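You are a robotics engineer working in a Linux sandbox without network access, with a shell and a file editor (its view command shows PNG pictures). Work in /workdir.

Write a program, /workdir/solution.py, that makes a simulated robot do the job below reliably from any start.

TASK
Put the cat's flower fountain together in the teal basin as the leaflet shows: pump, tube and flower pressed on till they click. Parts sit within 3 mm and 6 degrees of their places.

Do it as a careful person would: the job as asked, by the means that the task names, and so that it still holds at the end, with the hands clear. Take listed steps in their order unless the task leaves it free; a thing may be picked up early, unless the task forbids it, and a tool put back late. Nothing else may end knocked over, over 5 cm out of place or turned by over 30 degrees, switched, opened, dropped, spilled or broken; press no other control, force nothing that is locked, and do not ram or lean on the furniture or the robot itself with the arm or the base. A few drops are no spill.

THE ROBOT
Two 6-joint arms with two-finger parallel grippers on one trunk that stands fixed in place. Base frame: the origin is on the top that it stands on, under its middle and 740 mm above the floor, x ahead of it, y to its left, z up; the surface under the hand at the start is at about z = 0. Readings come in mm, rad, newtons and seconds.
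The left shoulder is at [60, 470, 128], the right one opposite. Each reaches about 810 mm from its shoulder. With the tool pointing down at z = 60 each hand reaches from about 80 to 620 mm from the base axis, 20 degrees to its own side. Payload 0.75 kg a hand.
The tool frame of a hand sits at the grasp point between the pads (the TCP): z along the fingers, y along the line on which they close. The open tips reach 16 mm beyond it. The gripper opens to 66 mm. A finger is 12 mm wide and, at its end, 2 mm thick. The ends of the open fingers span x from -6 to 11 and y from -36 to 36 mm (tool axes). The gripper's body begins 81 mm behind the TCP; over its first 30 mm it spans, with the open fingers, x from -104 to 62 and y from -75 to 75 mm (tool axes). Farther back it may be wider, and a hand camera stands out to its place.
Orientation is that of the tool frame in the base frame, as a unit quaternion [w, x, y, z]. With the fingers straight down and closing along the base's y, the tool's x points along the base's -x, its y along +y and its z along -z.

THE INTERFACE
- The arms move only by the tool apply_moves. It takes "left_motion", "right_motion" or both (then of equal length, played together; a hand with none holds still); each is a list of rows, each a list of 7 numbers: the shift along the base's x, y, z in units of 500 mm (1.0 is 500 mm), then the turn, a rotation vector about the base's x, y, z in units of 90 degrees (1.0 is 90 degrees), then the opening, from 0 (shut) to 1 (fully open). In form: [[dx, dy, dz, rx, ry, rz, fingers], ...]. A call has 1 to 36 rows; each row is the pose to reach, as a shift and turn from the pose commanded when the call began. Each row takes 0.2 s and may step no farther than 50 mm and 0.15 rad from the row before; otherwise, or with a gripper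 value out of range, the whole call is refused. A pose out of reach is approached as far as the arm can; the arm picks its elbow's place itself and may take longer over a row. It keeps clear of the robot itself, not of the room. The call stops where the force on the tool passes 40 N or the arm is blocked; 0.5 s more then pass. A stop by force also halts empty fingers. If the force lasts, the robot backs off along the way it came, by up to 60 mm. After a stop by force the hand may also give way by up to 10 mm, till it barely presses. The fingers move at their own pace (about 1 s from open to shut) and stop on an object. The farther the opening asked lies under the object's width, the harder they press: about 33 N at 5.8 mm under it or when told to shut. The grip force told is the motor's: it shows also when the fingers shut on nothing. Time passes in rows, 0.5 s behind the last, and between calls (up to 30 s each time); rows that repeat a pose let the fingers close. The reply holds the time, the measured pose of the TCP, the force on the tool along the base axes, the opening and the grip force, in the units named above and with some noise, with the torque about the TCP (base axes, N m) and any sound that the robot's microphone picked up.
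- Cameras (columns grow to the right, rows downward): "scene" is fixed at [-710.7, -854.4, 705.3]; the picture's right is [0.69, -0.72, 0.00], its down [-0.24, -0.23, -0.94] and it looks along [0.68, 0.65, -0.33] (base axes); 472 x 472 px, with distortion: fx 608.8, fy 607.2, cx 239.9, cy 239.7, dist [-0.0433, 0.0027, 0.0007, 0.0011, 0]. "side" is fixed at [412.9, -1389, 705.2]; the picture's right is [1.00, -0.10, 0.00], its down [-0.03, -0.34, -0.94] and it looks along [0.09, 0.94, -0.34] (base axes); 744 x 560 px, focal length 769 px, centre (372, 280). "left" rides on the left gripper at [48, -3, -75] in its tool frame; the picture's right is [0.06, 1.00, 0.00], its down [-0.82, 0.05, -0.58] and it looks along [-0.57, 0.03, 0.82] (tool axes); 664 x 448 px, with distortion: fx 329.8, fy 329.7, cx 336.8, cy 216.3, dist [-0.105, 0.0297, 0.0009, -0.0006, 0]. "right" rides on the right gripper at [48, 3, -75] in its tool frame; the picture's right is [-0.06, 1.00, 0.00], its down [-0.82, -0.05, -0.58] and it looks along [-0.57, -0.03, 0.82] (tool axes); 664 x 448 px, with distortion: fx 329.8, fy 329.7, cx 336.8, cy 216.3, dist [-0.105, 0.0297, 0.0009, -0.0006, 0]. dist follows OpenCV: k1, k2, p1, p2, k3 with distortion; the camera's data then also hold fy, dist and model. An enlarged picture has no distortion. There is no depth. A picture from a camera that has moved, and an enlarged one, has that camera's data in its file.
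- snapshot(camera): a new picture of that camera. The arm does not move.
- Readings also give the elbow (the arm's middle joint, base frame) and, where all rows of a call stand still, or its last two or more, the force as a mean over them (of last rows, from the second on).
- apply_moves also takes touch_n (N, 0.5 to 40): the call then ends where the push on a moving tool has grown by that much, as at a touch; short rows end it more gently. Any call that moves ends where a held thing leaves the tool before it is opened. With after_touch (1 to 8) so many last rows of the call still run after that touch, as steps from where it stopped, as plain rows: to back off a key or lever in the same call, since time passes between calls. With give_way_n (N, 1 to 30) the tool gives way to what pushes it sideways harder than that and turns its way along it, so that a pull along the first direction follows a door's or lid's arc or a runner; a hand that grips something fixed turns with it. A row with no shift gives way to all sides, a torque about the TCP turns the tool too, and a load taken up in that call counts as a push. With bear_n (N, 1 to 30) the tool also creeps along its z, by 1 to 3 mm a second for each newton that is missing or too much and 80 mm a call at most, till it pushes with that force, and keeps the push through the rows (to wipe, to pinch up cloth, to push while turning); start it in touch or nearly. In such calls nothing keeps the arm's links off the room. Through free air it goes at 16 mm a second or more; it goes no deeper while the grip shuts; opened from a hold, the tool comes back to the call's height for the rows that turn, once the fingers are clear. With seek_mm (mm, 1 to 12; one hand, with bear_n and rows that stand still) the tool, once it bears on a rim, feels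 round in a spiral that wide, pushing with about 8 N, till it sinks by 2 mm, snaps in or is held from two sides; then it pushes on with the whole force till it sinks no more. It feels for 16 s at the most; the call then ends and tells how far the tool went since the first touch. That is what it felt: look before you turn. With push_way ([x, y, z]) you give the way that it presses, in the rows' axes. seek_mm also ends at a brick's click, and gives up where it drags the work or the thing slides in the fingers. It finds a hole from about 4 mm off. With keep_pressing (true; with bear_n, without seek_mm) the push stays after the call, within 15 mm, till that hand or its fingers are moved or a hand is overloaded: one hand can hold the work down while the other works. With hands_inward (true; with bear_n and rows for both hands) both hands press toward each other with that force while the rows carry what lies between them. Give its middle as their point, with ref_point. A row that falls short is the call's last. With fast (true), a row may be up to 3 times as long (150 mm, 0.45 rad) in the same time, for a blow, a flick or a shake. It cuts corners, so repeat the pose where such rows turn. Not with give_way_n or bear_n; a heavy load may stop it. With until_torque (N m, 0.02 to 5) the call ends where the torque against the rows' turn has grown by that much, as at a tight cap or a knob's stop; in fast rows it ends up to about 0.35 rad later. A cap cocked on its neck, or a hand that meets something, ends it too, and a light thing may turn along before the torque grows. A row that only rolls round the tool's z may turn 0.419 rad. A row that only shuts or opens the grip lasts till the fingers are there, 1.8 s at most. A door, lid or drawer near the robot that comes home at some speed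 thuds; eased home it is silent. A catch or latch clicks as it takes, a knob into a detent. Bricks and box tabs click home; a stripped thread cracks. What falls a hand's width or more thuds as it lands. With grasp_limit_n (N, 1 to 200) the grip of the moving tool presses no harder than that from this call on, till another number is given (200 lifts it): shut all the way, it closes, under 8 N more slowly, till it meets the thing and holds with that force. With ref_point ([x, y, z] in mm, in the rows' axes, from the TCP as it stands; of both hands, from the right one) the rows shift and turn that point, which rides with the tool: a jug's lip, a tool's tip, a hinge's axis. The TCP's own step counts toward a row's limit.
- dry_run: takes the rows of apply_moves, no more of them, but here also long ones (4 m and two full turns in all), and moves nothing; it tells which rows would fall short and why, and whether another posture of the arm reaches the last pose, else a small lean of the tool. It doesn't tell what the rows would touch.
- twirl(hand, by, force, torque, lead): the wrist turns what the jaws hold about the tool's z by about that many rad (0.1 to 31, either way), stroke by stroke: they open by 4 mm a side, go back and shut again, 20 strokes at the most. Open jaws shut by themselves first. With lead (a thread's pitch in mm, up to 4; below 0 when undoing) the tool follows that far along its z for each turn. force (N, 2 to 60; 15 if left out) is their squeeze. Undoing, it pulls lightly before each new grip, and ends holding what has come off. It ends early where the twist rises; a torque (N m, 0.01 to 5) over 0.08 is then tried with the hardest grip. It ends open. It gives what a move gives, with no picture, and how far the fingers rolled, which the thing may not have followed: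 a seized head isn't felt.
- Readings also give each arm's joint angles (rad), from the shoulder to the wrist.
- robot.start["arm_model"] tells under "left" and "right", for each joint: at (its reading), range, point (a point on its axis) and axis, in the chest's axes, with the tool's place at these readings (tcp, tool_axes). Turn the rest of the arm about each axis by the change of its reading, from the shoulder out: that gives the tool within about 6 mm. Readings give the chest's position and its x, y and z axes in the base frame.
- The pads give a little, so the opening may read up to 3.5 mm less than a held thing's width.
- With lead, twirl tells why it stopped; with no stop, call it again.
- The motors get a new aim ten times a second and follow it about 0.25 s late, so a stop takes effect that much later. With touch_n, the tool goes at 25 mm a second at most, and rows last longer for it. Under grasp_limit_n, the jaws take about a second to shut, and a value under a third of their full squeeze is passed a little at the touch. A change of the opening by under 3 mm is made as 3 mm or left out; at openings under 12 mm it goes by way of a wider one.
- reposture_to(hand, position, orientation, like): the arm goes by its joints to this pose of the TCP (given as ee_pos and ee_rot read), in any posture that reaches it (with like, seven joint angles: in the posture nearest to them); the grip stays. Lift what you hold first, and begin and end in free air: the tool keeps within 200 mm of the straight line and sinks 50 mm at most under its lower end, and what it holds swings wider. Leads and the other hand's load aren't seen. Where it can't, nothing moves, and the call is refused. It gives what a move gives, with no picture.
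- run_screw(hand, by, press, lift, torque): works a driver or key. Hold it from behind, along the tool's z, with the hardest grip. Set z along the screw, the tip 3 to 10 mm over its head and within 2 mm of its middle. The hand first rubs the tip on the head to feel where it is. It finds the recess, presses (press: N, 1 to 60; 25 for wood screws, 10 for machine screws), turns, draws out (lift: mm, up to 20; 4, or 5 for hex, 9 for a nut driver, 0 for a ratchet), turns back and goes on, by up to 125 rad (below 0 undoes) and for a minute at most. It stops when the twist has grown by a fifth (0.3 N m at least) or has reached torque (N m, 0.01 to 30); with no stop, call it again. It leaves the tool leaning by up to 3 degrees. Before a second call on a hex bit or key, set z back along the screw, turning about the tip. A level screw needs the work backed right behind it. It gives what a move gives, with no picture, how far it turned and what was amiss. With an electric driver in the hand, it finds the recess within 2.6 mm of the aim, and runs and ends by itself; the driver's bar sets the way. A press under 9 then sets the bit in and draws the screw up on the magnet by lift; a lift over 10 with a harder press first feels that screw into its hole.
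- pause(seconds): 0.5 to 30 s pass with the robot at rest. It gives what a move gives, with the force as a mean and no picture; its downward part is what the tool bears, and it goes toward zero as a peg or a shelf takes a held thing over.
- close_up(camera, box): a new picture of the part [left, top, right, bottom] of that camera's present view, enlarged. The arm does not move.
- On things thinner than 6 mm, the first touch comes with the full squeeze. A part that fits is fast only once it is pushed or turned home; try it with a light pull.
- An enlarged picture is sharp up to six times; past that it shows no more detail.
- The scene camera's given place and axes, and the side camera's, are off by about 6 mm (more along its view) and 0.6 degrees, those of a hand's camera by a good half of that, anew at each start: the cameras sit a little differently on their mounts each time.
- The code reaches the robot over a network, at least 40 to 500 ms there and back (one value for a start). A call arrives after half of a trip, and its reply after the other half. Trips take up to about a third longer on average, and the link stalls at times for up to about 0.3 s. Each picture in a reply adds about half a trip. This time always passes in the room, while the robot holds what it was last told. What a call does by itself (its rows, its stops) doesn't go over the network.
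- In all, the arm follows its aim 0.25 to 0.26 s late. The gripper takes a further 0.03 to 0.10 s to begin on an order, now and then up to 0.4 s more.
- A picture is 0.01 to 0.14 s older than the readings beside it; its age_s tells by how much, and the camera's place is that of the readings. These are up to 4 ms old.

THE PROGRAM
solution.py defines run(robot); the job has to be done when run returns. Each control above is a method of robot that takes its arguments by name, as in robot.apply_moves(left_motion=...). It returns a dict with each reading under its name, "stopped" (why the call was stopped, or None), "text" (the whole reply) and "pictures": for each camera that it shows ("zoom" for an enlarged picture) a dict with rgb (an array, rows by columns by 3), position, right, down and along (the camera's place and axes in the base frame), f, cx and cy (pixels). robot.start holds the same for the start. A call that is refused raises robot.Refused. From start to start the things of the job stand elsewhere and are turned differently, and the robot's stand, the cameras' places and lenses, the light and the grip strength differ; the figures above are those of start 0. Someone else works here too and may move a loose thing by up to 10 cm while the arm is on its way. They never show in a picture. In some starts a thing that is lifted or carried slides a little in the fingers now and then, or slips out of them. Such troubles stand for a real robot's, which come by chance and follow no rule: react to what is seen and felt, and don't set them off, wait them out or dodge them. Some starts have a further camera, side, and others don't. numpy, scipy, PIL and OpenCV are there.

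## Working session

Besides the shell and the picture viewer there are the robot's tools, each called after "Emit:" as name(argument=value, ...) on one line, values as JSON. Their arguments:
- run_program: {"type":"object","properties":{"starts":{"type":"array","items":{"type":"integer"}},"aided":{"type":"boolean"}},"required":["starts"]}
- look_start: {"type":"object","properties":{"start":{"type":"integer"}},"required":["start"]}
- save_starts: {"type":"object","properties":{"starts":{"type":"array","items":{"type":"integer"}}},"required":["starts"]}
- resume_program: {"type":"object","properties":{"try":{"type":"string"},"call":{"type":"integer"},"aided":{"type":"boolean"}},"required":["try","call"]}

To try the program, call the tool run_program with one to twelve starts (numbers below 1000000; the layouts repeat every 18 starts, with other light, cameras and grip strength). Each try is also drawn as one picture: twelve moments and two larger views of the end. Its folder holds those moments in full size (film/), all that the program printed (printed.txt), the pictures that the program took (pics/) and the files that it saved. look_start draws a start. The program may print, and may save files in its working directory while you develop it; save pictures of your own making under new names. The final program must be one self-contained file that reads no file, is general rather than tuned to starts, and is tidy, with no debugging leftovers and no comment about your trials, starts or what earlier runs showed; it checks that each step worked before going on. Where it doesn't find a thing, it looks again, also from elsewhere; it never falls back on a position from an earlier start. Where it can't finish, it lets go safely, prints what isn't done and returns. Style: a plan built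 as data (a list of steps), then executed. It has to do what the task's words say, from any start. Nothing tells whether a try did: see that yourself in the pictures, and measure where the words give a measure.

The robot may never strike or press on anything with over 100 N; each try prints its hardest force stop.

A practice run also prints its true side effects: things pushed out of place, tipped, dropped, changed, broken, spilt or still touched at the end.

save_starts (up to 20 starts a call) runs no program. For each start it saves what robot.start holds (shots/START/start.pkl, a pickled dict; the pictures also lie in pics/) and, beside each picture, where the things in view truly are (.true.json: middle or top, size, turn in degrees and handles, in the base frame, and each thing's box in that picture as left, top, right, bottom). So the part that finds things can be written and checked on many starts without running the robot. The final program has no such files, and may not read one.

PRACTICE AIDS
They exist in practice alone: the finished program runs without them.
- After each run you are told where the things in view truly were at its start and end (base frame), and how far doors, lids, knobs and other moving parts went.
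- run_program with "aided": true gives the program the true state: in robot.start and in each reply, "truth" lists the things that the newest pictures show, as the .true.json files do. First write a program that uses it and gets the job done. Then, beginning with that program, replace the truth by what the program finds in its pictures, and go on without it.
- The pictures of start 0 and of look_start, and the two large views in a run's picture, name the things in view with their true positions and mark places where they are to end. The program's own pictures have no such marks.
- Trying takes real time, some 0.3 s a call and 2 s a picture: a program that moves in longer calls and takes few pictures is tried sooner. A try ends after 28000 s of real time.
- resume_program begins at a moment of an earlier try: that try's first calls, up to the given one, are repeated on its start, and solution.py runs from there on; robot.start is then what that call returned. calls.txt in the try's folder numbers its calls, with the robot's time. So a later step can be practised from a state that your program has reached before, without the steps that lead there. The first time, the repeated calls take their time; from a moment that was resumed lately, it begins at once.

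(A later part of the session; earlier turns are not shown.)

```bash
cd /workdir; cd runs/015_start0; grep -v '   \[\|press\|above\|down\|SOUND' log.txt | cut -c1-175
```

```text
  0 mount 0.9738470979603593 [ 1.2 -2.2  5.9]
  0 mount 0.9852379616214092 [-1.0 -1.7 -0.5]
 29 pick pump yaw -69 of -69 lean 12 clear 12
 45 STOPPED stopped in row 5 (left hand): the force on the tool changed by as much as was asked; the commanded pose now lies on the row's line, as far along as the tool got
 45 TROUBLE pump stopped in row 5 (left hand): the force on the tool changed by as much as was asked; the commanded pose now lies on the row's line, as far along as the tool g
 53 pick pump yaw -129 of -69 lean 12 clear 6
 62 gripped 36.2 33.0
 72 over [-0.4 -1.0  4.6] tilt 0.6 [([-1.0, 0.0, 11.0], [27.0, 72.0], 1)]
 76 over [-0.2 -0.4  4.7] tilt 0.8 [([0.0, 0.0, 11.0], [27.0, 72.0], 1)]
 77 lower -2 [ 0.9 -0.4  1.3] tilt [0.4 0.3 0.0] F [-0.1  1.3  6.2] w 36.2
 85 CONFIRM pump [-0.1  0.0 -0.0] tilt 0.1 [([0.0, 0.0, -1.0], [16.0, 60.0], 0)]
 85 pick collar yaw -69 of -69 lean 12 clear 22
 95 STOPPED stopped in row 3 (left hand): the held thing left the tool; the commanded pose is now the measured one
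 95 gripped 52.5 1.6
103 over [0.1 0.1 4.2] tilt 0.7 [([0.0, 0.0, 22.0], [50.0, 72.0], 0)]
104 lower 14 [ 0.3 -0.3 14.7] tilt [ 0.6 -0.7 -0.1] F [0.4 0.3 1.7] w 53.1
105 lower -3 [ 0.5 -0.4 -2.0] tilt [ 0.6 -0.7 -0.1] F [0.5 1.5 2.8] w 53.1
108 CONFIRM collar [0.0 0.2 0.0] tilt 0.5 [([0.0, 0.0, -5.0], [23.0, 45.0], 0)]
118 pick tube yaw -69 of -69 lean 12 clear 62
124 TROUBLE tube the tube is no longer where it was [([-48.0, 199.0, 3.0], [8.0, 76.0], 0)]
135 pick tube yaw -69 of -69 lean 12 clear 62
147 gripped 15.7 32.6
155 over [-0.6  0.1  4.8] tilt 0.3 [([0.0, 1.0, 60.0], [65.0, 133.0], 0)]
156 lower 5 [-0.4 -0.0  5.3] tilt [-0.0  0.3 -0.0] F [1.3 0.0 1.4] w 15.7
157 lower 0 [-0.3 -0.2  0.8] tilt [0.0 0.2 0.0] F [0.3 0.6 5.0] w 15.7
165 CONFIRM tube [ 0.2 -0.1  0.4] tilt 0.5 [([0.0, 0.0, 41.0], [46.0, 114.0], 0)]
165 pick dish yaw -69 of -69 lean 12 clear 101
175 gripped 26.9 33.6
189 over [0.0 0.3 3.7] tilt 0.7 [([0.0, 0.0, 89.0], [117.0, 139.0], 1)]
190 lower 51 [ 0.6 -0.8 51.1] tilt [-0.1  0.7 -0.0] F [ 0.6 -0.2  0.5] w 26.9
191 lower -3 [ 0.3 -1.4 -0.1] tilt [0.1 0.4 0.1] F [ 0.0 -0.4  4.3] w 26.9
195 CONFIRM dish [-0.7 -0.2 -2.2] tilt 0.1 [([-1.0, -1.0, 25.0], [54.0, 74.0], 0)]
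218 pick pod yaw 68 of 68 lean 12 clear 16
227 gripped 38.7 21.2
237 over [-0.1 -0.2  4.8] tilt 0.3 [([3.0, 42.0, 34.0], [66.0, 81.0], 1), ([-6.0, -142.0, -24.0], [8.0, 22.0], 0)]
238 lower -3 [1.7 0.1 3.7] tilt [-0.1 -0.2  0.1] F [-0.9 -0.9 10.5] w 38.7
238 STUCK 3.6608188971250826
243 over [0.2 0.3 5.0] tilt 0.4 [([3.0, 43.0, 34.0], [66.0, 81.0], 1), ([-6.0, -142.0, -24.0], [8.0, 22.0], 0)]
244 lower -3 [2.8 0.8 3.6] tilt [ 0.0 -0.3 -0.0] F [-1.5 -1.2 12.1] w 38.7
244 STUCK 3.568005674939471
250 over [ 0.4 -0.2  3.1] tilt 0.2 [([2.0, 43.0, 32.0], [64.0, 78.0], 1), ([-6.0, -142.0, -24.0], [8.0, 22.0], 0)]
251 lower -3 [ 2.5 -0.2  3.6] tilt [ 0.0 -0.5  0.1] F [-1.3 -0.7 11.0] w 38.7
251 STUCK 3.5956943433354382
257 over [ 0.1 -0.5  5.0] tilt 0.5 [([4.0, 42.0, 34.0], [66.0, 80.0], 1), ([-6.0, -142.0, -24.0], [8.0, 22.0], 0)]
258 lower -3 [ 1.6 -0.5  4.0] tilt [-0.1 -0.2 -0.0] F [-1.4  0.2  9.1] w 38.7
258 STUCK 4.016341445220746
262 over [-0.0 -0.4  4.4] tilt 0.2 [([3.0, 43.0, 33.0], [65.0, 80.0], 0), ([-6.0, -142.0, -24.0], [8.0, 22.0], 0)]
263 lower -3 [ 2.2 -0.3  4.1] tilt [-0.1 -0.5  0.0] F [-1.4 -1.6 11.4] w 38.7
263 STUCK 4.124677145203378
268 over [0.2 0.0 4.2] tilt 0.5 [([2.0, 43.0, 33.0], [65.0, 80.0], 1), ([-6.0, -142.0, -24.0], [8.0, 22.0], 0)]
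269 lower -3 [2.2 0.2 3.9] tilt [-0.0 -0.2 -0.1] F [-1.4 -0.6 11.4] w 38.7
269 STUCK 3.871180698899792
273 over [-0.2 -1.4  5.5] tilt 0.7 [([4.0, 42.0, 35.0], [66.0, 81.0], 1), ([-6.0, -142.0, -24.0], [8.0, 22.0], 0)]
274 lower -3 [ 1.8 -1.3  3.6] tilt [-0.0 -0.1 -0.1] F [-1.7  0.6 11.7] w 38.7
274 STUCK 3.6469320623040318
280 over [-0.1 -0.3  4.4] tilt 0.3 [([2.0, 42.0, 33.0], [65.0, 80.0], 1), ([-6.0, -142.0, -24.0], [8.0, 22.0], 0)]
281 lower -3 [ 1.8 -0.4  3.7] tilt [ 0.0 -0.4 -0.1] F [-1.8 -0.7 12.2] w 38.7
281 STUCK 3.7186167722150003
285 over [ 0.2 -1.3  5.5] tilt 0.5 [([2.0, 42.0, 35.0], [66.0, 81.0], 1), ([-6.0, -142.0, -24.0], [8.0, 22.0], 0)]
286 lower -3 [ 2.3 -1.4  3.6] tilt [ 0.0 -0.3 -0.1] F [-1.1  0.3 11.8] w 38.7
286 STUCK 3.613273330222455
290 over [0.1 0.0 5.5] tilt 0.7 [([2.0, 43.0, 35.0], [66.0, 81.0], 1), ([-6.0, -142.0, -24.0], [8.0, 22.0], 0)]
291 lower -3 [2.1 0.1 3.9] tilt [-0.1 -0.2  0.1] F [-2.0 -0.0 13.8] w 38.7
291 STUCK 3.9274451456944917
297 over [ 0.1 -1.2  5.6] tilt 0.6 [([3.0, 42.0, 35.0], [66.0, 81.0], 1), ([-6.0, -142.0, -24.0], [8.0, 22.0], 0)]
298 lower -3 [ 2.2 -1.4  3.7] tilt [-0.1 -0.1  0.1] F [-1.1 -0.7 11.5] w 38.7
298 STUCK 3.737719973513606
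302 over [0.3 1.1 4.6] tilt 0.5 [([2.0, 43.0, 34.0], [65.0, 80.0], 1), ([-6.0, -142.0, -24.0], [8.0, 22.0], 0)]
303 lower -3 [2.1 1.4 4.1] tilt [-0.3 -0.2  0.1] F [-0.6 -0.7 11.4] w 38.7
303 STUCK 4.1102779775806795
305 TROUBLE pod the pod would not go in [([0.0, 39.0, 29.0], [60.0, 76.0], 2), ([-6.0, -142.0, -24.0], [8.0, 22.0], 0)]
336 pick pod yaw 68 of 68 lean 12 clear 17
344 gripped 38.7 19.0
354 over [-0.0 -0.1  5.1] tilt 0.3 [([0.0, 43.0, 34.0], [66.0, 81.0], 1), ([-6.0, -142.0, -24.0], [8.0, 22.0], 0)]
355 lower -3 [0.9 0.1 1.7] tilt [-0.1 -0.1 -0.0] F [-0.9 -1.1  8.1] w 38.4
358 CONFIRM pod [ 0.5 -0.4  0.6] tilt 3.4 [([1.0, 44.0, 25.0], [57.0, 71.0], 0), ([-6.0, -142.0, -24.0], [8.0, 22.0], 0)]
358 pick pod yaw 67 of 67 lean 12 clear 22
368 gripped 38.7 21.4
378 over [-0.6  0.1  5.1] tilt 0.2 [([1.0, 44.0, 25.0], [57.0, 71.0], 0), ([-3.0, -43.0, 35.0], [67.0, 81.0], 0)]
379 lower -3 [-0.0  0.1  1.2] tilt [ 0.2 -0.1  0.1] F [-1.5 -1.0  7.7] w 38.7
382 CONFIRM pod [ 0.4  0.4 -1.4] tilt 6.0 [([2.0, 42.0, 25.0], [57.0, 71.0], 0), ([-3.0, -44.0, 25.0], [57.0, 71.0], 0)]
382 TROUBLE pod the pod does not sit in its place [([2.0, 42.0, 25.0], [57.0, 71.0], 0), ([-3.0, -44.0, 25.0], [57.0, 71.0], 0)]
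440 TROUBLE pod the pod was not found [([2.0, 42.0, 25.0], [57.0, 71.0], 0), ([-3.0, -44.0, 25.0], [57.0, 71.0], 0)]
498 TROUBLE pod the pod was not found [([2.0, 42.0, 25.0], [57.0, 71.0], 0), ([-3.0, -44.0, 25.0], [57.0, 71.0], 0)]
```

```bash
cd /workdir; ls dev runs; wc -l dev/p*.py dev/debug.py; cat dev/build.sh
```

```text
dev:
an1.py
an2.py
an3.py
an4.py
an5.py
an6.py
b2.py
b3.py
b4.py
b5.py
b6.py
base0.py
build.sh
bundle.py
data.py
debug.py
dims.py
exp1.py
exp2.py
exp3.py
exp4.py
exp5.py
exp6.py
fing.py
fing2.py
fing3.py
kin.py
logger.py
mont.py
p0_head.py
p1_shapes.py
p2_view.py
p3_arm.py
p4_search.py
p5_job.py
sh2.py
sh3.py
sh4.py
sh5.py
shapes0.py
t1.py
t2.py
t3.py
t4.py
t5.py
t6.py
vt.py

runs:
002_start0
003_start0
004_start8
005_start0
006_start1
006_start12
006_start16
006_start2
006_start3
006_start4
006_start5
006_start6
006_start7
006_start9
007_start4
008_start4
009_start3
010_start3
011_start3
012_start3
013_start3
014_start3
015_start0
015_start1
015_start2
015_start4
   64 dev/p0_head.py
  163 dev/p1_shapes.py
  196 dev/p2_view.py
  197 dev/p3_arm.py
   99 dev/p4_search.py
  420 dev/p5_job.py
   58 dev/debug.py
 1197 total
#!/bin/bash
# build.sh        -> solution.py with the dev hooks (#D lines + debug.py)
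# build.sh final  -> clean solution.py
cd /workdir/dev
if [ "$1" = final ]; then cat p[0-9]_*.py | grep -v '#D$' > ../solution.py
else cat p[0-9]_*.py debug.py "$@" > ../solution.py; fi
python3 -m py_compile ../solution.py
```

```bash
cd /workdir; cat dev/p0_head.py dev/p1_shapes.py dev/p2_view.py
```

```text
"""Assemble the cat's flower fountain with two arms, guided by the hand cameras."""
from collections import namedtuple

import cv2
import numpy as np
from scipy.spatial.transform import Rotation

X, Y, Z = np.eye(3)
DOWN = np.diag([-1.0, 1.0, -1.0])   # tool axes with the fingers straight down


# ---------------------------------------------------------------- geometry

def unit(v):
    return v / np.linalg.norm(v, axis=-1, keepdims=True)


def turn(rotvec):
    return Rotation.from_rotvec(rotvec).as_matrix()


def rotvec(matrix):
    return Rotation.from_matrix(matrix).as_rotvec()


def swing(a, b):
    """The shortest turn that takes direction a to direction b."""
    axis = np.cross(a, b)
    return turn(axis / max(np.linalg.norm(axis), 1e-12) * angle(a, b))


def angle(a, b):
    return np.arctan2(np.linalg.norm(np.cross(a, b)), a @ b)


def across(v, axis):
    """The part of v at right angles to the axis."""
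    return v - (v @ axis) * axis


class Pose(namedtuple("Pose", "p R")):
    """A place in mm and a set of axes (the columns of R)."""

    def at(self, points):
        return np.asarray(points, float) @ self.R.T + self.p

    def local(self, points):
        return (np.asarray(points, float) - self.p) @ self.R

    def __mul__(self, other):
        return Pose(self.at(other.p), self.R @ other.R)

    def inv(self):
        return Pose(-self.p @ self.R, self.R.T)

    def shifted(self, by):
        return Pose(self.p + by, self.R)

    @property
    def axis(self):
        return self.R[:, 2]


ORIGIN = Pose(np.zeros(3), np.eye(3))

# ---------------------------------------------------------------- the parts' shapes

def circle(radius, z, x=0.0, y=0.0, lobes=0.0):
    """Points round a level circle; with lobes, round eight petals that deep."""
    a = np.linspace(0, 2 * np.pi, int(20 * radius) + 1)
    r = radius - lobes * (1 - np.abs(np.cos(4 * a)))
    return np.c_[x + r * np.cos(a), y + r * np.sin(a), np.full(len(a), z)]


def line(a, b):
    return np.linspace(a, b, int(3 * np.linalg.norm(np.subtract(a, b))) + 2)


class Shape:
    """A turned part and the edges that show on it.

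    section: its outline as (radius, height); circles: its edges round the axis, as rows of
    close points; walls: (radius, bottom, top) of its cylinders; marks: its other edges;
    repeat: how often these look the same in a full turn.
    """

    def __init__(self, section, circles, walls, marks=(), repeat=0):
        self.section = np.array(section, float)
        self.curves, self.walls, self.repeat = [*circles, *marks], walls, repeat
        self.plain = Shape(section, circles, walls) if marks else self
        self.radius, self.height = self.section.max(axis=0)

    def edges(self, eye, gap):
        """Points on the edges seen from the eye (own axes), their tangents and edge numbers."""
        points, tangents = [], []
        for curve in self.curves:
            stride = int(np.clip(gap * 3, 1, max(len(curve) // 6, 1)))
            pick = np.arange(stride // 2, len(curve) - 1, stride)
            points.append(curve[pick])
            tangents.append(unit(curve[pick + 1] - curve[np.maximum(pick - 1, 0)]))
        for r, z0, z1 in self.walls:
            away = np.hypot(eye[0], eye[1])
            n = max(2, int((z1 - z0) / gap * away / np.linalg.norm(eye))) if away > 1.2 * r else 0
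            z = z0 + (np.arange(n) + 0.5) * (z1 - z0) / max(n, 1)
            for side in (-1, 1):
                a = np.arctan2(eye[1], eye[0]) + side * np.arccos(min(1, r / max(away, 1e-6)))
                points.append(np.c_[np.full(n, r * np.cos(a)), np.full(n, r * np.sin(a)), z])
                tangents.append(np.tile(Z, (n, 1)))
        number = np.concatenate([np.full(len(p), i) for i, p in enumerate(points)])
        points, tangents = np.vstack(points), np.vstack(tangents)
        free = ~self.hides(points, eye, 2.5)
        return points[free], tangents[free], number[free]

    def hides(self, points, eye, skin=0.5):
        """Whether the part stands between each point and the eye (own axes)."""
        ray = eye - points
        reach = np.linalg.norm(ray, axis=1)
        ray = ray / reach[:, None]
        dd = ray[:, 0] ** 2 + ray[:, 1] ** 2
        pd = points[:, 0] * ray[:, 0] + points[:, 1] * ray[:, 1]
        pp = points[:, 0] ** 2 + points[:, 1] ** 2
        hit = np.zeros(len(points), bool)
        with np.errstate(divide="ignore", invalid="ignore"):
            for (r0, z0), (r1, z1) in zip(self.section, self.section[1:]):
                if z0 == z1:
                    t = (z0 - points[:, 2]) / ray[:, 2]
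                    rr = pp + 2 * pd * t + dd * t * t
                    hit |= (t > 0.2 * skin) & (t < reach) & ((rr - r0 * r0) * (rr - r1 * r1) <= 0)
                    continue
                slope = (r1 - r0) / (z1 - z0)
                u, v = r0 + slope * (points[:, 2] - z0), slope * ray[:, 2]
                a, b, c = dd - v * v, pd - u * v, pp - u * u
                root = np.sqrt(b * b - a * c)
                for t in ((-b - root) / a, (-b + root) / a):
                    z = points[:, 2] + t * ray[:, 2]
                    hit |= (t > 0.2 * skin) & (t < reach) & ((z - z0) * (z - z1) <= 0)
        return hit


class Squashed:
    """A soft part as it looks when it is pressed to a share of its width along its own y."""

    def __init__(self, shape, share):
        self.shape, self.scale = shape, np.array([1, share, 1])

    def edges(self, eye, gap):
        points, tangents, number = self.shape.edges(eye / self.scale, gap)
        return points * self.scale, tangents * self.scale, number

    def hides(self, points, eye):
        return self.shape.hides(points / self.scale, eye / self.scale)


RING = 43.0   # how far the dish's two pod rings lie from its middle
SHAPES = {
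    "basin": Shape(
        [(0, 0), (79.75, 0), (79.75, 60.5), (78.25, 62), (75.25, 62), (73.75, 60.5), (73.75, 8), (22.6, 8),
         (22.6, 15), (20.7, 15), (19.5, 13.8), (19.5, 8), (0, 8)],
        [circle(79.7, 1.2), circle(79.75, 60.5), circle(78.25, 62), circle(75.25, 62), circle(73.75, 60.5),
         circle(73.75, 8), circle(22.6, 15), circle(20.7, 15), circle(19.5, 13.8), circle(19.5, 8)],
        [(79.75, 0, 60.5)]),
    "pump": Shape(
        [(0, 0), (18.2, 0), (19, 0.8), (19, 28.5), (17.5, 30), (5, 30), (5, 42.5), (3.5, 44), (0, 44)],
        [circle(19, 0.8), circle(19, 28.5), circle(17.5, 30), circle(5, 42.5), circle(3.5, 44)],
        [(19, 0.8, 28.5), (5, 30, 42.5)]),
    "collar": Shape(
        [(21.2, 0), (28, 0), (28, 21.5), (27.5, 22), (21.2, 22), (19.7, 20.5), (19.7, 1.2), (21.2, 0)],
        [circle(28, 0.4), circle(27.8, 21.8), circle(21.2, 22), circle(19.7, 20.5), circle(19.7, 1.2)],
        [(28, 0, 21.5)]),
    "tube": Shape(
        [(5.4, 0), (7.5, 0), (8.5, 1), (8.5, 67), (7.5, 68), (6.4, 68), (5.4, 67), (5.4, 0)],
        [circle(8.5, 1), circle(8.5, 67), circle(7.5, 68), circle(6.4, 68), circle(5.4, 67)],
        [(8.5, 1, 67)]),
    "dish": Shape(
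        [(9.2, 0), (72, 0), (72, 16.4), (79.8, 16.4), (79.8, 18.8), (69.1, 18.8), (69.1, 3.3), (14, 3.3),
         (14, 20.1), (9.2, 20.1), (9.2, 0)],
        [circle(79.8, 18.8), circle(79.8, 16.4), circle(69.1, 18.8), circle(69.1, 3.3), circle(72, 0.6),
         circle(14, 3.3), circle(14, 20.1), circle(9.2, 20.1)],
        [(14, 3.3, 20.1), (72, 0.6, 16.4)],
        [circle(r, z, x) for x in (-RING, RING) for r, z in ((20.65, 6.4), (23.25, 7.3))], repeat=2),
    "pod": Shape(
        [(0, 0), (19, 0), (20, 1), (20, 13), (19, 14), (0, 14)],
        [circle(20, 1), circle(20.1, 4), circle(20.1, 10), circle(20, 13), circle(19, 14)],
        [(20, 1, 13)]),
    "disc": Shape(
        [(9.2, 0), (79.8, 0), (79.8, 3.4), (78.6, 3.4), (78.6, 6), (15, 6), (15, 26), (9.2, 26), (9.2, 0)],
        [circle(79.8, 0.05), circle(79.8, 3.4), circle(78.6, 6), circle(15, 6), circle(15, 26), circle(9.2, 26)],
        [(15, 6, 26)],
        [circle(2.55, 6.1, 61.95 * np.cos(a), 61.95 * np.sin(a)) for a in np.arange(24) * np.pi / 12], repeat=24),
    "flower": Shape(
        [(8.7, 0), (13, 0), (13, 15.7), (25, 15.7), (23, 17.8), (11, 17.8), (11, 27.8), (7, 32), (0, 32)],
        [circle(11, 17.8), circle(11, 27.8), circle(7.05, 32)],
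        [(11, 17.8, 27.8)],
        [circle(29.3, 15.8, lobes=6.3), circle(28.3, 17.9, lobes=6.05)], repeat=8),
}

TIP = np.array([2.5, 0.0, 16.0])   # the middle between the fingertips, in tool axes


class Fingers:
    """The two fingers as the hand's own camera sees them, at a given opening."""

    def __init__(self, width):
        outer, top, under = np.array([(7.4, 1.9, 16), (7.4, 0, 16), (-2.5, 0, 16)])
        back, belly = np.array([(0.198, 0.443, -1), (-0.359, 0.101, -1)])
        lines = [line(outer + back, outer + 36 * back), line(top - X, under + X),
                 line(under + 2 * belly, under + 40 * belly)]
        knuckle, root = outer + 40 * back, under + 75 * belly
        corners = [under, top, outer, knuckle, knuckle + (3, 20, 0), knuckle + (3, 90, 0), root + 110 * Y, root]
        border = np.vstack([np.linspace(a, b, 12) for a, b in zip(corners, corners[1:] + corners[:1])])
        sides = [np.array([1, side, 1]) for side in (-1, 1)]
        self.curves = [(c + Y * width / 2) * side for side in sides for c in lines]
        self.borders = [(border + Y * width / 2) * side for side in sides]

    def edges(self, eye, gap):
        picks = [c[::2] for c in self.curves]
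        return (np.vstack(picks), np.vstack([np.tile(unit(c[1] - c[0]), (len(c), 1)) for c in picks]),
                np.concatenate([np.full(len(c), i) for i, c in enumerate(picks)]))

    def cover(self, view, tool):
        """Mark the part of the picture that the fingers fill."""
        margin = int(4 + 2.0 * view.scale(tool.p))
        for border in self.borders:
            polygon = [np.clip(view.project(tool.at(border)), -20000, 20000).astype(np.int32)]
            cv2.fillPoly(view.covered, polygon, 1)
            cv2.polylines(view.covered, polygon, True, 1, margin)


# ---------------------------------------------------------------- pictures and edge fitting

def camera_pose(pic):
    axes = np.array([pic["right"], pic["down"], pic["along"]], float).T
    return Pose(np.array(pic["position"], float), Rotation.from_matrix(axes).as_matrix())


class View:
    """A picture with its camera, and the things known to block its sight."""

    def __init__(self, pic, camera=None):
        self.camera = camera or camera_pose(pic)
        self.rgb = np.asarray(pic["rgb"])[:, :, :3]
        self.size = np.array(self.rgb.shape[1::-1])
        self.f = np.array([pic["f"], pic.get("fy") or pic["f"]], float)
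        self.centre = np.array([pic["cx"], pic["cy"]], float) - 0.5
        dist = pic.get("dist")
        self.dist = np.zeros(4) if dist is None else np.array(dist, float)[:4]
        self.tone = np.log(self.rgb.astype(np.float32) + 25) * 100
        self.covered = np.zeros(self.rgb.shape[:2], np.uint8)
        self.blockers = []
        self.maps = {}

    def project(self, points):
        v = self.camera.local(points)
        depth = np.maximum(v[..., 2], 1e-3)
        x, y = v[..., 0] / depth, v[..., 1] / depth
        k1, k2, p1, p2 = self.dist
        rr = np.minimum(x * x + y * y, 4)
        gain = 1 + k1 * rr + k2 * rr * rr
        u = x * gain + 2 * p1 * x * y + p2 * (rr + 2 * x * x)
        w = y * gain + p1 * (rr + 2 * y * y) + 2 * p2 * x * y
        return np.stack([u, w], axis=-1) * self.f + self.centre

    def ray(self, pixels):
        matrix = np.array([[self.f[0], 0, self.centre[0]], [0, self.f[1], self.centre[1]], [0, 0, 1]])
        xy = cv2.undistortPoints(np.array(pixels, float).reshape(-1, 1, 2), matrix, self.dist)[:, 0]
        return unit(np.c_[xy, np.ones(len(xy))] @ self.camera.R.T)

    def scale(self, point):
        """Pixels per mm at a point."""
        return self.f[0] / max(self.camera.local(point)[2], 30.0)

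    def shows(self, pixels):
        inside = ((pixels > 3) & (pixels < self.size - 4)).all(axis=-1)
        return inside & (self.read(self.covered, pixels) == 0)

    def read(self, image, pixels):
        index = np.clip(np.rint(pixels), 0, self.size - 1).astype(int)
        return image[index[..., 1], index[..., 0]]

    def blocked(self, points):
        hidden = np.zeros(len(points), bool)
        for shape, pose in self.blockers:
            hidden |= shape.hides(pose.local(points), pose.local(self.camera.p))
        return hidden

    def outline(self, shape, pose, gap=4.0, anywhere=False):
        """The shape's edge points in sight: own points, pixels, normals and edge numbers."""
        gap = max(gap / self.scale(pose.p), 0.5)
        own, tangents, number = shape.edges(pose.local(self.camera.p), gap)
        points = pose.at(own)
        pixels = self.project(points)
        along = self.project(pose.at(own + 0.05 * tangents)) - pixels
        normals = np.c_[along[:, 1], -along[:, 0]] / (np.linalg.norm(along, axis=1)[:, None] + 1e-12)
        keep = (anywhere | self.shows(pixels)) & ~self.blocked(points)
        return own[keep], pixels[keep], normals[keep], number[keep]

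    def contrast(self, pixels, normals, reach):
        """Edge strength along each normal, in half-pixel steps out to either side."""
        steps = np.arange(-2 * reach - 6, 2 * reach + 7) / 2
        side = np.c_[-normals[:, 1], normals[:, 0]]
        total = 0
        for k in (-2, -1, 0, 1, 2):
            grid = (pixels + k * side)[:, None] + steps[None, :, None] * normals[:, None]
            total = total + cv2.remap(self.tone, grid.astype(np.float32), None, cv2.INTER_LINEAR,
                                      borderMode=cv2.BORDER_REPLICATE) / 5
        slope = cv2.sepFilter2D(total, -1, SLOPE, np.ones(1, np.float32))
        return steps[5:-5], np.sqrt((slope[:, 5:-5] ** 2).mean(axis=2))

    def nearest_edges(self, pixels, normals, spread):
        """For each point the offset of the likeliest edge along its normal, and its clearness."""
        steps, strength = self.contrast(pixels, normals, int(np.ceil(2.5 * spread)))
        left, mid, right = strength[:, :-2], strength[:, 1:-1], strength[:, 2:]
        clear = np.where((mid >= left) & (mid > right), mid ** 2 / (mid ** 2 + FAINT ** 2), 0)
        best = np.argmax(clear * np.exp(-0.5 * (steps[1:-1] / spread) ** 2), axis=1)
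        rows = np.arange(len(best))
        a, b, c = left[rows, best], mid[rows, best], right[rows, best]
        fine = np.clip(0.5 * (a - c) / np.minimum(a - 2 * b + c, -1e-6), -0.5, 0.5)
        return steps[1:-1][best] + 0.5 * fine, clear[rows, best]


_taps = np.arange(-5, 6) / 2
SLOPE = (_taps * np.exp(-0.5 * (_taps / 0.7) ** 2)).astype(np.float32)
SLOPE /= SLOPE @ _taps.astype(np.float32)
FAINT = 3.0   # the edge strength that counts half

Fit = namedtuple("Fit", "pose score seen doubt")


def refine(view, shape, pose, loose, prior=None, spread=1.5):
    """Fit a shape's edges to the picture.

    loose: how far the prior pose may be off, along and about its own axes (mm, degrees).
    """
    prior = prior or pose
    frame = np.kron(np.eye(2), prior.R.T) / np.r_[loose[:3], np.radians(loose[3:])][:, None]
    scale = view.scale(pose.p)
    for span in np.r_[np.geomspace(spread, 0.3, 5), 0.3]:
        own, pixels, normals, _ = view.outline(shape, pose)
        if len(own) < 6:
            return Fit(pose, 0.0, 0.0, np.inf)
        width = max(span * scale, 0.9)
        offset, clear = view.nearest_edges(pixels, normals, width)
        arm = own @ pose.R.T
        grad = np.stack([((view.project(arm + pose.p + 0.01 * e) - pixels) * normals).sum(1) / 0.01
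                         for e in np.eye(3)], axis=1)
        rows = np.c_[grad, np.cross(arm, grad)]
        noise = max(0.35, 0.1 * scale) * np.sqrt(max(len(own), 30) / 30)
        back = np.r_[prior.p - pose.p, rotvec(prior.R @ pose.R.T)]
        step = np.zeros(6)
        for _ in range(4):
            weight = clear / (noise * (1 + ((offset - rows @ step) / (0.8 * width)) ** 2)) ** 2
            info = rows.T @ (rows * weight[:, None]) + frame.T @ frame
            step = np.linalg.solve(info, rows.T @ (weight * offset) + frame.T @ frame @ back)
        pose = Pose(pose.p + step[:3], turn(step[3:]) @ pose.R)
    agree = clear * np.exp(-0.5 * (offset / max(0.9, 0.35 * scale)) ** 2)
    return Fit(pose, agree.mean(), len(own) * max(4 / scale, 0.5), np.sqrt(np.diag(np.linalg.inv(info))))


def edge_maps(view, slack):
    """For eight directions: how clear an edge lies within slack pixels of each pixel."""
    if slack not in view.maps:
        smooth = cv2.GaussianBlur(view.tone, (0, 0), 0.9)
        gx, gy = (cv2.Sobel(smooth, -1, i, 1 - i, scale=1 / 8) for i in (1, 0))
        xx, xy, yy = (gx * gx).mean(2), (gx * gy).mean(2), (gy * gy).mean(2)
        disc = cv2.getStructuringElement(cv2.MORPH_ELLIPSE, (2 * slack + 1,) * 2)
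        maps = []
        for a in np.arange(8) * np.pi / 4:
            power = np.maximum((xx - yy) * np.cos(a) + 2 * xy * np.sin(a) - 0.6 * (xx + yy), 0) * 2.5
            clear = (power / (power + (1.5 * FAINT) ** 2)).astype(np.float32)
            maps.append(cv2.GaussianBlur(cv2.dilate(clear, disc), (0, 0), 0.5 + 0.5 * slack))
        view.maps[slack] = np.stack(maps)
    return view.maps[slack]


def template(view, shape, pose):
    """Up to 150 edge points (own axes) with their directions in the picture, in eighths."""
    own, _, normals, _ = view.outline(shape, pose, gap=4.0, anywhere=True)
    pick = np.unique(np.linspace(0, len(own) - 1, min(len(own), 150)).astype(int))
    return own[pick], np.rint(np.arctan2(normals[pick, 1], normals[pick, 0]) * 8 / np.pi).astype(int) % 8


def match(view, points, ways, slack):
    """For each row of points, how well the picture's edges agree with them."""
    pixels = view.project(points)
    index = np.clip(np.rint(pixels), 0, view.size - 1).astype(int)
    shown = view.shows(pixels)
    agree = edge_maps(view, slack)[ways, index[..., 1], index[..., 0]]
    return (agree * shown).sum(-1) / (shown.sum(-1) + 0.15 * len(ways) + 1)


def locate(view, shape, guess, loose):
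    """Search ever more finely about the guess, then fit from the best few poses found."""
    own, ways = template(view, shape, guess)
    if view.shows(view.project(guess.at(own))).sum() < 6:
        return Fit(guess, 0.0, 0.0, np.inf)
    spread = np.r_[loose[:3], np.radians(loose[3:])]

    def points(trials):
        spins = turn(trials[:, 3:] * spread[3:])
        return guess.at(own @ spins.transpose(0, 2, 1) + trials[:, None, :3] * spread[:3])

    drift = (view.project(points(0.01 * np.eye(6))) - view.project(guess.at(own))).reshape(6, -1) / 0.01
    sway, modes = np.linalg.eigh(drift @ drift.T / len(own))
    coarse = 2.0
    while np.prod(np.sqrt(1 + 4 * sway / coarse ** 2)) > 1000:
        coarse *= 1.15
    dice = np.random.default_rng(0)
    best = np.zeros((1, 6))
    for grain in [None, *np.geomspace(coarse, 1.2, 4)]:
        steps = dice.normal(size=(1000 if grain else 2500, 6))
        if grain:
            steps = 0.7 * (steps / np.sqrt(1 + sway / grain ** 2)) @ modes.T
        trials = np.vstack([best, best[np.arange(len(steps)) % len(best)] + steps])
        slack = int(np.clip(round(0.6 * (grain or coarse)), 1, 8))
        score = match(view, points(trials), ways, slack) - 0.004 * (trials ** 2).sum(1)
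        best = []
        while len(best) < 12 and np.isfinite(score).any():
            best.append(trials[np.argmax(score)])
            score[((trials - best[-1]) @ modes) ** 2 @ sway < (grain or coarse) ** 2] = -np.inf
        best = np.array(best)
    fits = [refine(view, shape, guess * Pose(trial[:3], turn(trial[3:])), loose, guess,
                   max(0.6, 2.5 / view.scale(guess.p))) for trial in best[:3] * spread]
    return max(fits, key=lambda fit: fit.score - 0.004 * np.sum((guess.local(fit.pose.p) / loose[:3]) ** 2))
```

```bash
cd /workdir; cat dev/p3_arm.py dev/p4_search.py
```

```text
# ---------------------------------------------------------------- one arm

JOINTS = [0, 1, 3, 4, 5, 6]   # the entries of the joint readings that are real joints
STIFFNESS = np.array([250.0, 250.0, 300.0, 65.0, 65.0, 65.0])   # of the joints, N m per rad
RUN_UP = np.array([0.02, 0.04, 0.035])   # a turn of the first three joints that takes up their slack
WIDEST = 66.0


def heading(v):
    return np.arctan2(v[1], v[0])


def facing(yaw, lean=0.0):
    """Tool axes with the camera looking along the yaw and the fingers leaning that way."""
    return turn(Z * yaw) @ turn(-Y * np.radians(lean)) @ DOWN


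def between(a, b, stride):
    """Poses from a (left out) to b, in steps of at most stride mm."""
    spin = rotvec(b.R @ a.R.T)
    count = int(max(np.linalg.norm(b.p - a.p) / stride, np.linalg.norm(spin) / 0.12)) + 1
    return [Pose(a.p + (b.p - a.p) * k / count, turn(spin * k / count) @ a.R) for k in range(1, count + 1)]


class Arm:
    """An arm with its hand and camera.

    Its poses are the tool's places as read, with the axes set true by what the camera saw.
    """

    def __init__(self, robot, side, readings):
        self.robot, self.side, self.readings = robot, side, readings
        self.model = robot.start["arm_model"][side]
        self.shoulder = np.add(self.model["point"][1], readings["chest position"])
        self.skew = np.eye(3)   # the turn from the read axes to the true ones, in the arm's plane
        self.aim = self.read()
        self.opening = WIDEST
        self.clicked = False
        self.mount = self.listed_mount = self.aim.inv() * camera_pose(robot.start["pictures"][side])

    def calibrate(self, pic):
        """Find where the camera truly sits from how it sees the fingers."""
        fit = locate(View(pic, self.listed_mount), Fingers(self.width), ORIGIN, np.array([3, 2.5, 3.5, 0.2, 0.2, 0.2]))
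        self.mount = fit.pose.inv() * self.listed_mount
        return fit.score

    def call(self, control, **arguments):
        reply = getattr(self.robot, control)(**arguments)
        self.clicked |= any(sound in str(reply.get("heard")) for sound in ("snap", "click"))
        return reply

    def reading(self, name):
        return np.array(self.readings[f"{self.side}_{name}"], float)

    def read(self):
        w, x, y, z = self.reading("ee_rot")
        return Pose(self.reading("ee_pos"), Rotation.from_quat([x, y, z, w]).as_matrix())

    def plane(self, point):
        """Axes that point away from the shoulder, across the arm and up."""
        return turn(Z * heading(point - self.shoulder))

    def true(self, pose):
        plane = self.plane(pose.p)
        return Pose(pose.p, plane @ self.skew @ plane.T @ pose.R)

    def raw(self, pose):
        plane = self.plane(pose.p)
        return Pose(pose.p, plane @ self.skew.T @ plane.T @ pose.R)

    def correct(self, by):
        """Turn the axes that are taken for true."""
        plane = self.plane(self.tool.p)
        self.skew = plane.T @ by @ plane @ self.skew

    @property
    def tool(self):
        return self.true(self.read())

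    @property
    def width(self):
        return float(self.reading("width"))

    def stretch(self, pose):
        """The distance from the shoulder to the wrist with the tool at that pose."""
        wrist = np.linalg.norm(np.subtract(self.model["tcp"], self.model["point"][5]))
        return np.linalg.norm(pose.at(-wrist * Z) - self.shoulder)

    def jacobian(self):
        """The tool's shift (mm) and turn for each joint's turn, as the arm stands."""
        link, joints = Pose(np.zeros(3), np.eye(3)), []
        for i in JOINTS:
            point, axis = np.array(self.model["point"][i]), unit(np.array(self.model["axis"][i]))
            joints.append((link.at(point), link.R @ axis))
            spin = turn(axis * (self.reading("joint angles")[i] - self.model["at"][i]))
            link = link * Pose(point - spin @ point, spin)
        tcp = link.at(self.model["tcp"])
        return np.array([np.r_[np.cross(axis, tcp - point), axis] for point, axis in joints]).T

    def play(self, poses, **options):
        """Command a row for each pose (read axes). Returns why the arm stopped, or None."""
        for first in range(0, len(poses), 36):
            batch = poses[first:first + 36]
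            rows = [np.r_[(pose.p - self.aim.p) / 500, rotvec(pose.R @ self.aim.R.T) * 2 / np.pi,
                          self.opening / WIDEST].tolist() for pose in batch]
            self.readings.update(self.call("apply_moves", **{self.side + "_motion": rows}, **options))
            if self.readings["stopped"]:
                self.aim = self.read()
                return self.readings["stopped"]
            self.aim = batch[-1]
        return None

    def move(self, *goals, stride=30.0, **options):
        """Go through the goals in straight lines."""
        poses = [self.aim]
        for goal in goals:
            poses += between(poses[-1], self.raw(goal), stride)
        return self.play(poses[1:], **options)

    def settle(self, goal, within=0.8, tries=4):
        """Come to rest at the goal.

        The joints stick, so each try takes the same run-up from above and makes up for the last miss.
        """
        goal = self.raw(goal)
        start = goal.shifted(-np.linalg.solve(np.linalg.inv(self.jacobian())[:3, :3], RUN_UP))
        for gain in [1.0] + [0.7] * (tries - 1):
            if self.play(between(self.aim, start, 25) + [start] + between(start, goal, 7)):
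                return False
            rest = self.read()
            askew = np.degrees(np.linalg.norm(rotvec(rest.R @ goal.R.T))) > 0.8
            self.aim = Pose(goal.p + gain * (rest.p - goal.p), rest.R if askew else goal.R)
            miss = rest.p - goal.p
            if np.hypot(*miss[:2]) < within and abs(miss[2]) < 2 * within and not askew:
                return True
        return False

    def grip(self, opening, **options):
        self.opening = float(np.clip(opening, 0, WIDEST))
        self.play([self.aim] * 3, **options)

    def view(self, pic):
        """The picture with its camera set true and the fingers marked."""
        tool = self.true(camera_pose(pic) * self.listed_mount.inv())
        view = View(pic, tool * self.mount)
        view.tool = tool
        Fingers(self.width).cover(view, tool)
        return view

    def look(self):
        return self.view(self.call("snapshot", camera=self.side)["pictures"][self.side])

    def zoom(self, view, *things):
        """An enlarged picture of things that the view shows, given as (shape, pose)."""
        pixels = view.project(np.vstack([pose.at(circle(shape.radius + 8, z))
                                         for shape, pose in things for z in (-4, shape.height + 4)]))
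        low, high = np.maximum(pixels.min(axis=0), 0), np.minimum(pixels.max(axis=0), view.size)
        half = np.clip(((high - low) / view.size).max(), 1 / 6, 1) * view.size / 2
        middle = np.clip((low + high) / 2, half, view.size - half)
        box = np.rint(np.r_[middle - half, middle + half]).astype(int).tolist()
        return self.view(self.call("close_up", camera=self.side, box=box)["pictures"]["zoom"])

    def level(self, view, pose):
        """Take the pose's axis for upright, in the view too. Returns the pose as it then lies."""
        before = view.tool
        self.correct(swing(pose.axis, Z))
        view.tool = Pose(before.p, swing(pose.axis, Z) @ before.R)
        view.camera = view.tool * self.mount
        return view.tool * before.inv() * pose

    def give(self):
        """How the hand yields to each newton that pushes it up: its shift and its turn."""
        jacobian = self.jacobian()
        return jacobian @ (jacobian[2] / 1000 / STIFFNESS)

    def shift(self, by, **options):
        return self.move(self.true(self.aim).shifted(by), **options)

    def press(self, most):
        """Press straight down, ever harder, till a click is heard, the hand sinks or the force is reached.

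        The aim is led the way the hand would yield, so that the hand itself stays as it is.
        """
        base, give, height = self.aim, self.give(), self.tool.p[2]

        def pushing(force):
            return Pose(base.p - give[:3] * force, turn(-give[3:] * force) @ base.R)

        for force in range(4, most + 1, 4):
            if self.play([pushing(force - 2), pushing(force)]):
                return
            say("press", force, "sunk %.1f" % (height - self.tool.p[2]), self.reading("contact_force"))  #D
            if self.clicked or height - self.tool.p[2] > 7:
                break
        self.play([pushing(force / 2), base])


# ---------------------------------------------------------------- finding things

class Stack:
    """Parts put together, as one shape in the basin's axes."""

    def __init__(self, parts):
        self.parts = [(SHAPES[kind], pose) for kind, pose in parts]
        self.radius = SHAPES["basin"].radius
        self.height = max(pose.p[2] + shape.height for shape, pose in self.parts)

    def edges(self, eye, gap):
        found = []
        for i, (shape, pose) in enumerate(self.parts):
            own, tangents, number = shape.edges(pose.local(eye), gap)
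            free = ~self.hides(pose.at(own), eye, 2.5, but=i)
            found.append((pose.at(own)[free], tangents[free] @ pose.R.T, number[free] + 100 * i))
        return [np.concatenate(column) for column in zip(*found)]

    def hides(self, points, eye, skin=0.5, but=None):
        hit = np.zeros(len(points), bool)
        for i, (shape, pose) in enumerate(self.parts):
            if i != but:
                hit |= shape.hides(pose.local(points), pose.local(eye), skin)
        return hit


# Where a part shows its colour, as (radius, height), then that colour and its scatter. A colour is
# green over red, blue over green and brightness over the picture's, all as logarithms.
COLOURS = {
    "basin": ([(77, 62), (60, 50)], (0.42, -0.06, -0.3), (0.22, 0.15, 0.9)),
    "pump": ([(12, 30), (16, 20)], (0, -0.02, -0.9), (0.1, 0.12, 0.5)),
    "collar": ([(24.5, 22)], (0.5, 0.45, -0.5), (0.3, 0.25, 0.7)),
    "tube": ([(4, 52), (4, 34), (4, 16)], (0.18, -0.65, -0.6), (0.16, 0.32, 0.8)),
    "dish": ([(74.5, 18.3), (58, 8)], (0, -0.03, 0.25), (0.08, 0.09, 0.35)),
    "pod": ([(8, 14), (16, 14)], (-0.02, 0, -0.8), (0.1, 0.12, 0.45)),
    "disc": ([(40, 6), (74, 6)], (0, -0.03, 0.05), (0.08, 0.09, 0.45)),
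    "flower": ([(3, 32), (7, 30)], (-0.05, -0.6, 0.1), (0.14, 0.25, 0.45)),
}


def colour_share(view, kind, feet, rings=None):
    """For parts standing at these feet: how much of their rings in sight has their colour."""
    own_rings, colour, scatter = COLOURS[kind]
    if kind not in view.maps:
        red, green, blue = cv2.GaussianBlur(view.tone, (0, 0), 1.0).transpose(2, 0, 1) / 100
        light = (red + green + blue) / 3
        seen = np.dstack([green - red, blue - green, light - np.median(light[view.covered == 0])])
        view.maps[kind] = np.exp(-0.5 * (((seen - colour) / scatter) ** 4).sum(axis=2))
    a = np.arange(12) * np.pi / 6
    spots = np.vstack([np.c_[r * np.cos(a), r * np.sin(a), np.full(12, z)] for r, z in rings or own_rings])
    pixels = view.project(feet[:, None] + spots)
    shown = view.shows(pixels)
    return (view.read(view.maps[kind], pixels) * shown).sum(1) / np.maximum(shown.sum(1), 0.5 * len(spots))


def find_turn(view, shape, fit, loose):
    """Turn a part that is fitted by its round edges till its marks agree as well."""
    if not shape.repeat:
        return fit
    poses = [fit.pose * Pose(np.zeros(3), turn(Z * a))
             for a in np.linspace(-np.pi, np.pi, 120 // shape.repeat + 6) / shape.repeat]
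    scores = []
    for pose in poses:
        own, ways = template(view, shape, pose)
        scores.append(match(view, pose.at(own), ways, 2))
    return refine(view, shape, poses[np.argmax(scores)], np.r_[loose[:5], 3])


def spot(view, kind, floor, allowed, tilt=1.5):
    """The likeliest places of an upright part anywhere in the picture, as (trust, fit)."""
    shape = SHAPES[kind]
    step = 2 + shape.radius / 10
    x, y = np.meshgrid(np.arange(40, 560, step), np.arange(-520, 520, step))
    feet = np.c_[x.ravel(), y.ravel(), np.full(x.size, floor)]
    feet = feet[allowed(feet) & (np.linalg.norm(feet - view.camera.p, axis=1) < 520)]
    feet = feet[(np.abs(view.project(feet) - view.size / 2) < 0.55 * view.size).all(axis=1)]
    if not len(feet):
        return []
    around = colour_share(view, kind, feet, [(shape.radius + 16, shape.height / 2)])
    share = colour_share(view, kind, feet) * (1 - 0.8 * around)
    loose = np.array([2 * step, 2 * step, 6, tilt, tilt, 0.1])
    found = []
    while len(found) < 3 and share.max() > 0.25:
        near = np.linalg.norm(feet - feet[np.argmax(share)], axis=1) < shape.radius + 8
        foot = np.average(feet[near], axis=0, weights=share[near] ** 8)
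        share[near] = 0
        fit = find_turn(view, shape, locate(view, shape.plain, Pose(foot, np.eye(3)), loose), loose)
        found.append((trust(view, kind, fit), fit))
    return found


def trust(view, kind, fit):
    """How sure it is, from 0 to 1, that the fit has met that part."""
    shape = SHAPES[kind]
    in_sight = len(view.outline(shape, fit.pose)[0]) / max(len(view.outline(shape, fit.pose, anywhere=True)[0]), 1)
    colour = colour_share(view, kind, fit.pose.p[None])[0]
    return fit.score * min(1, 0.25 + 1.5 * colour) * min(1, in_sight / 0.6)
```

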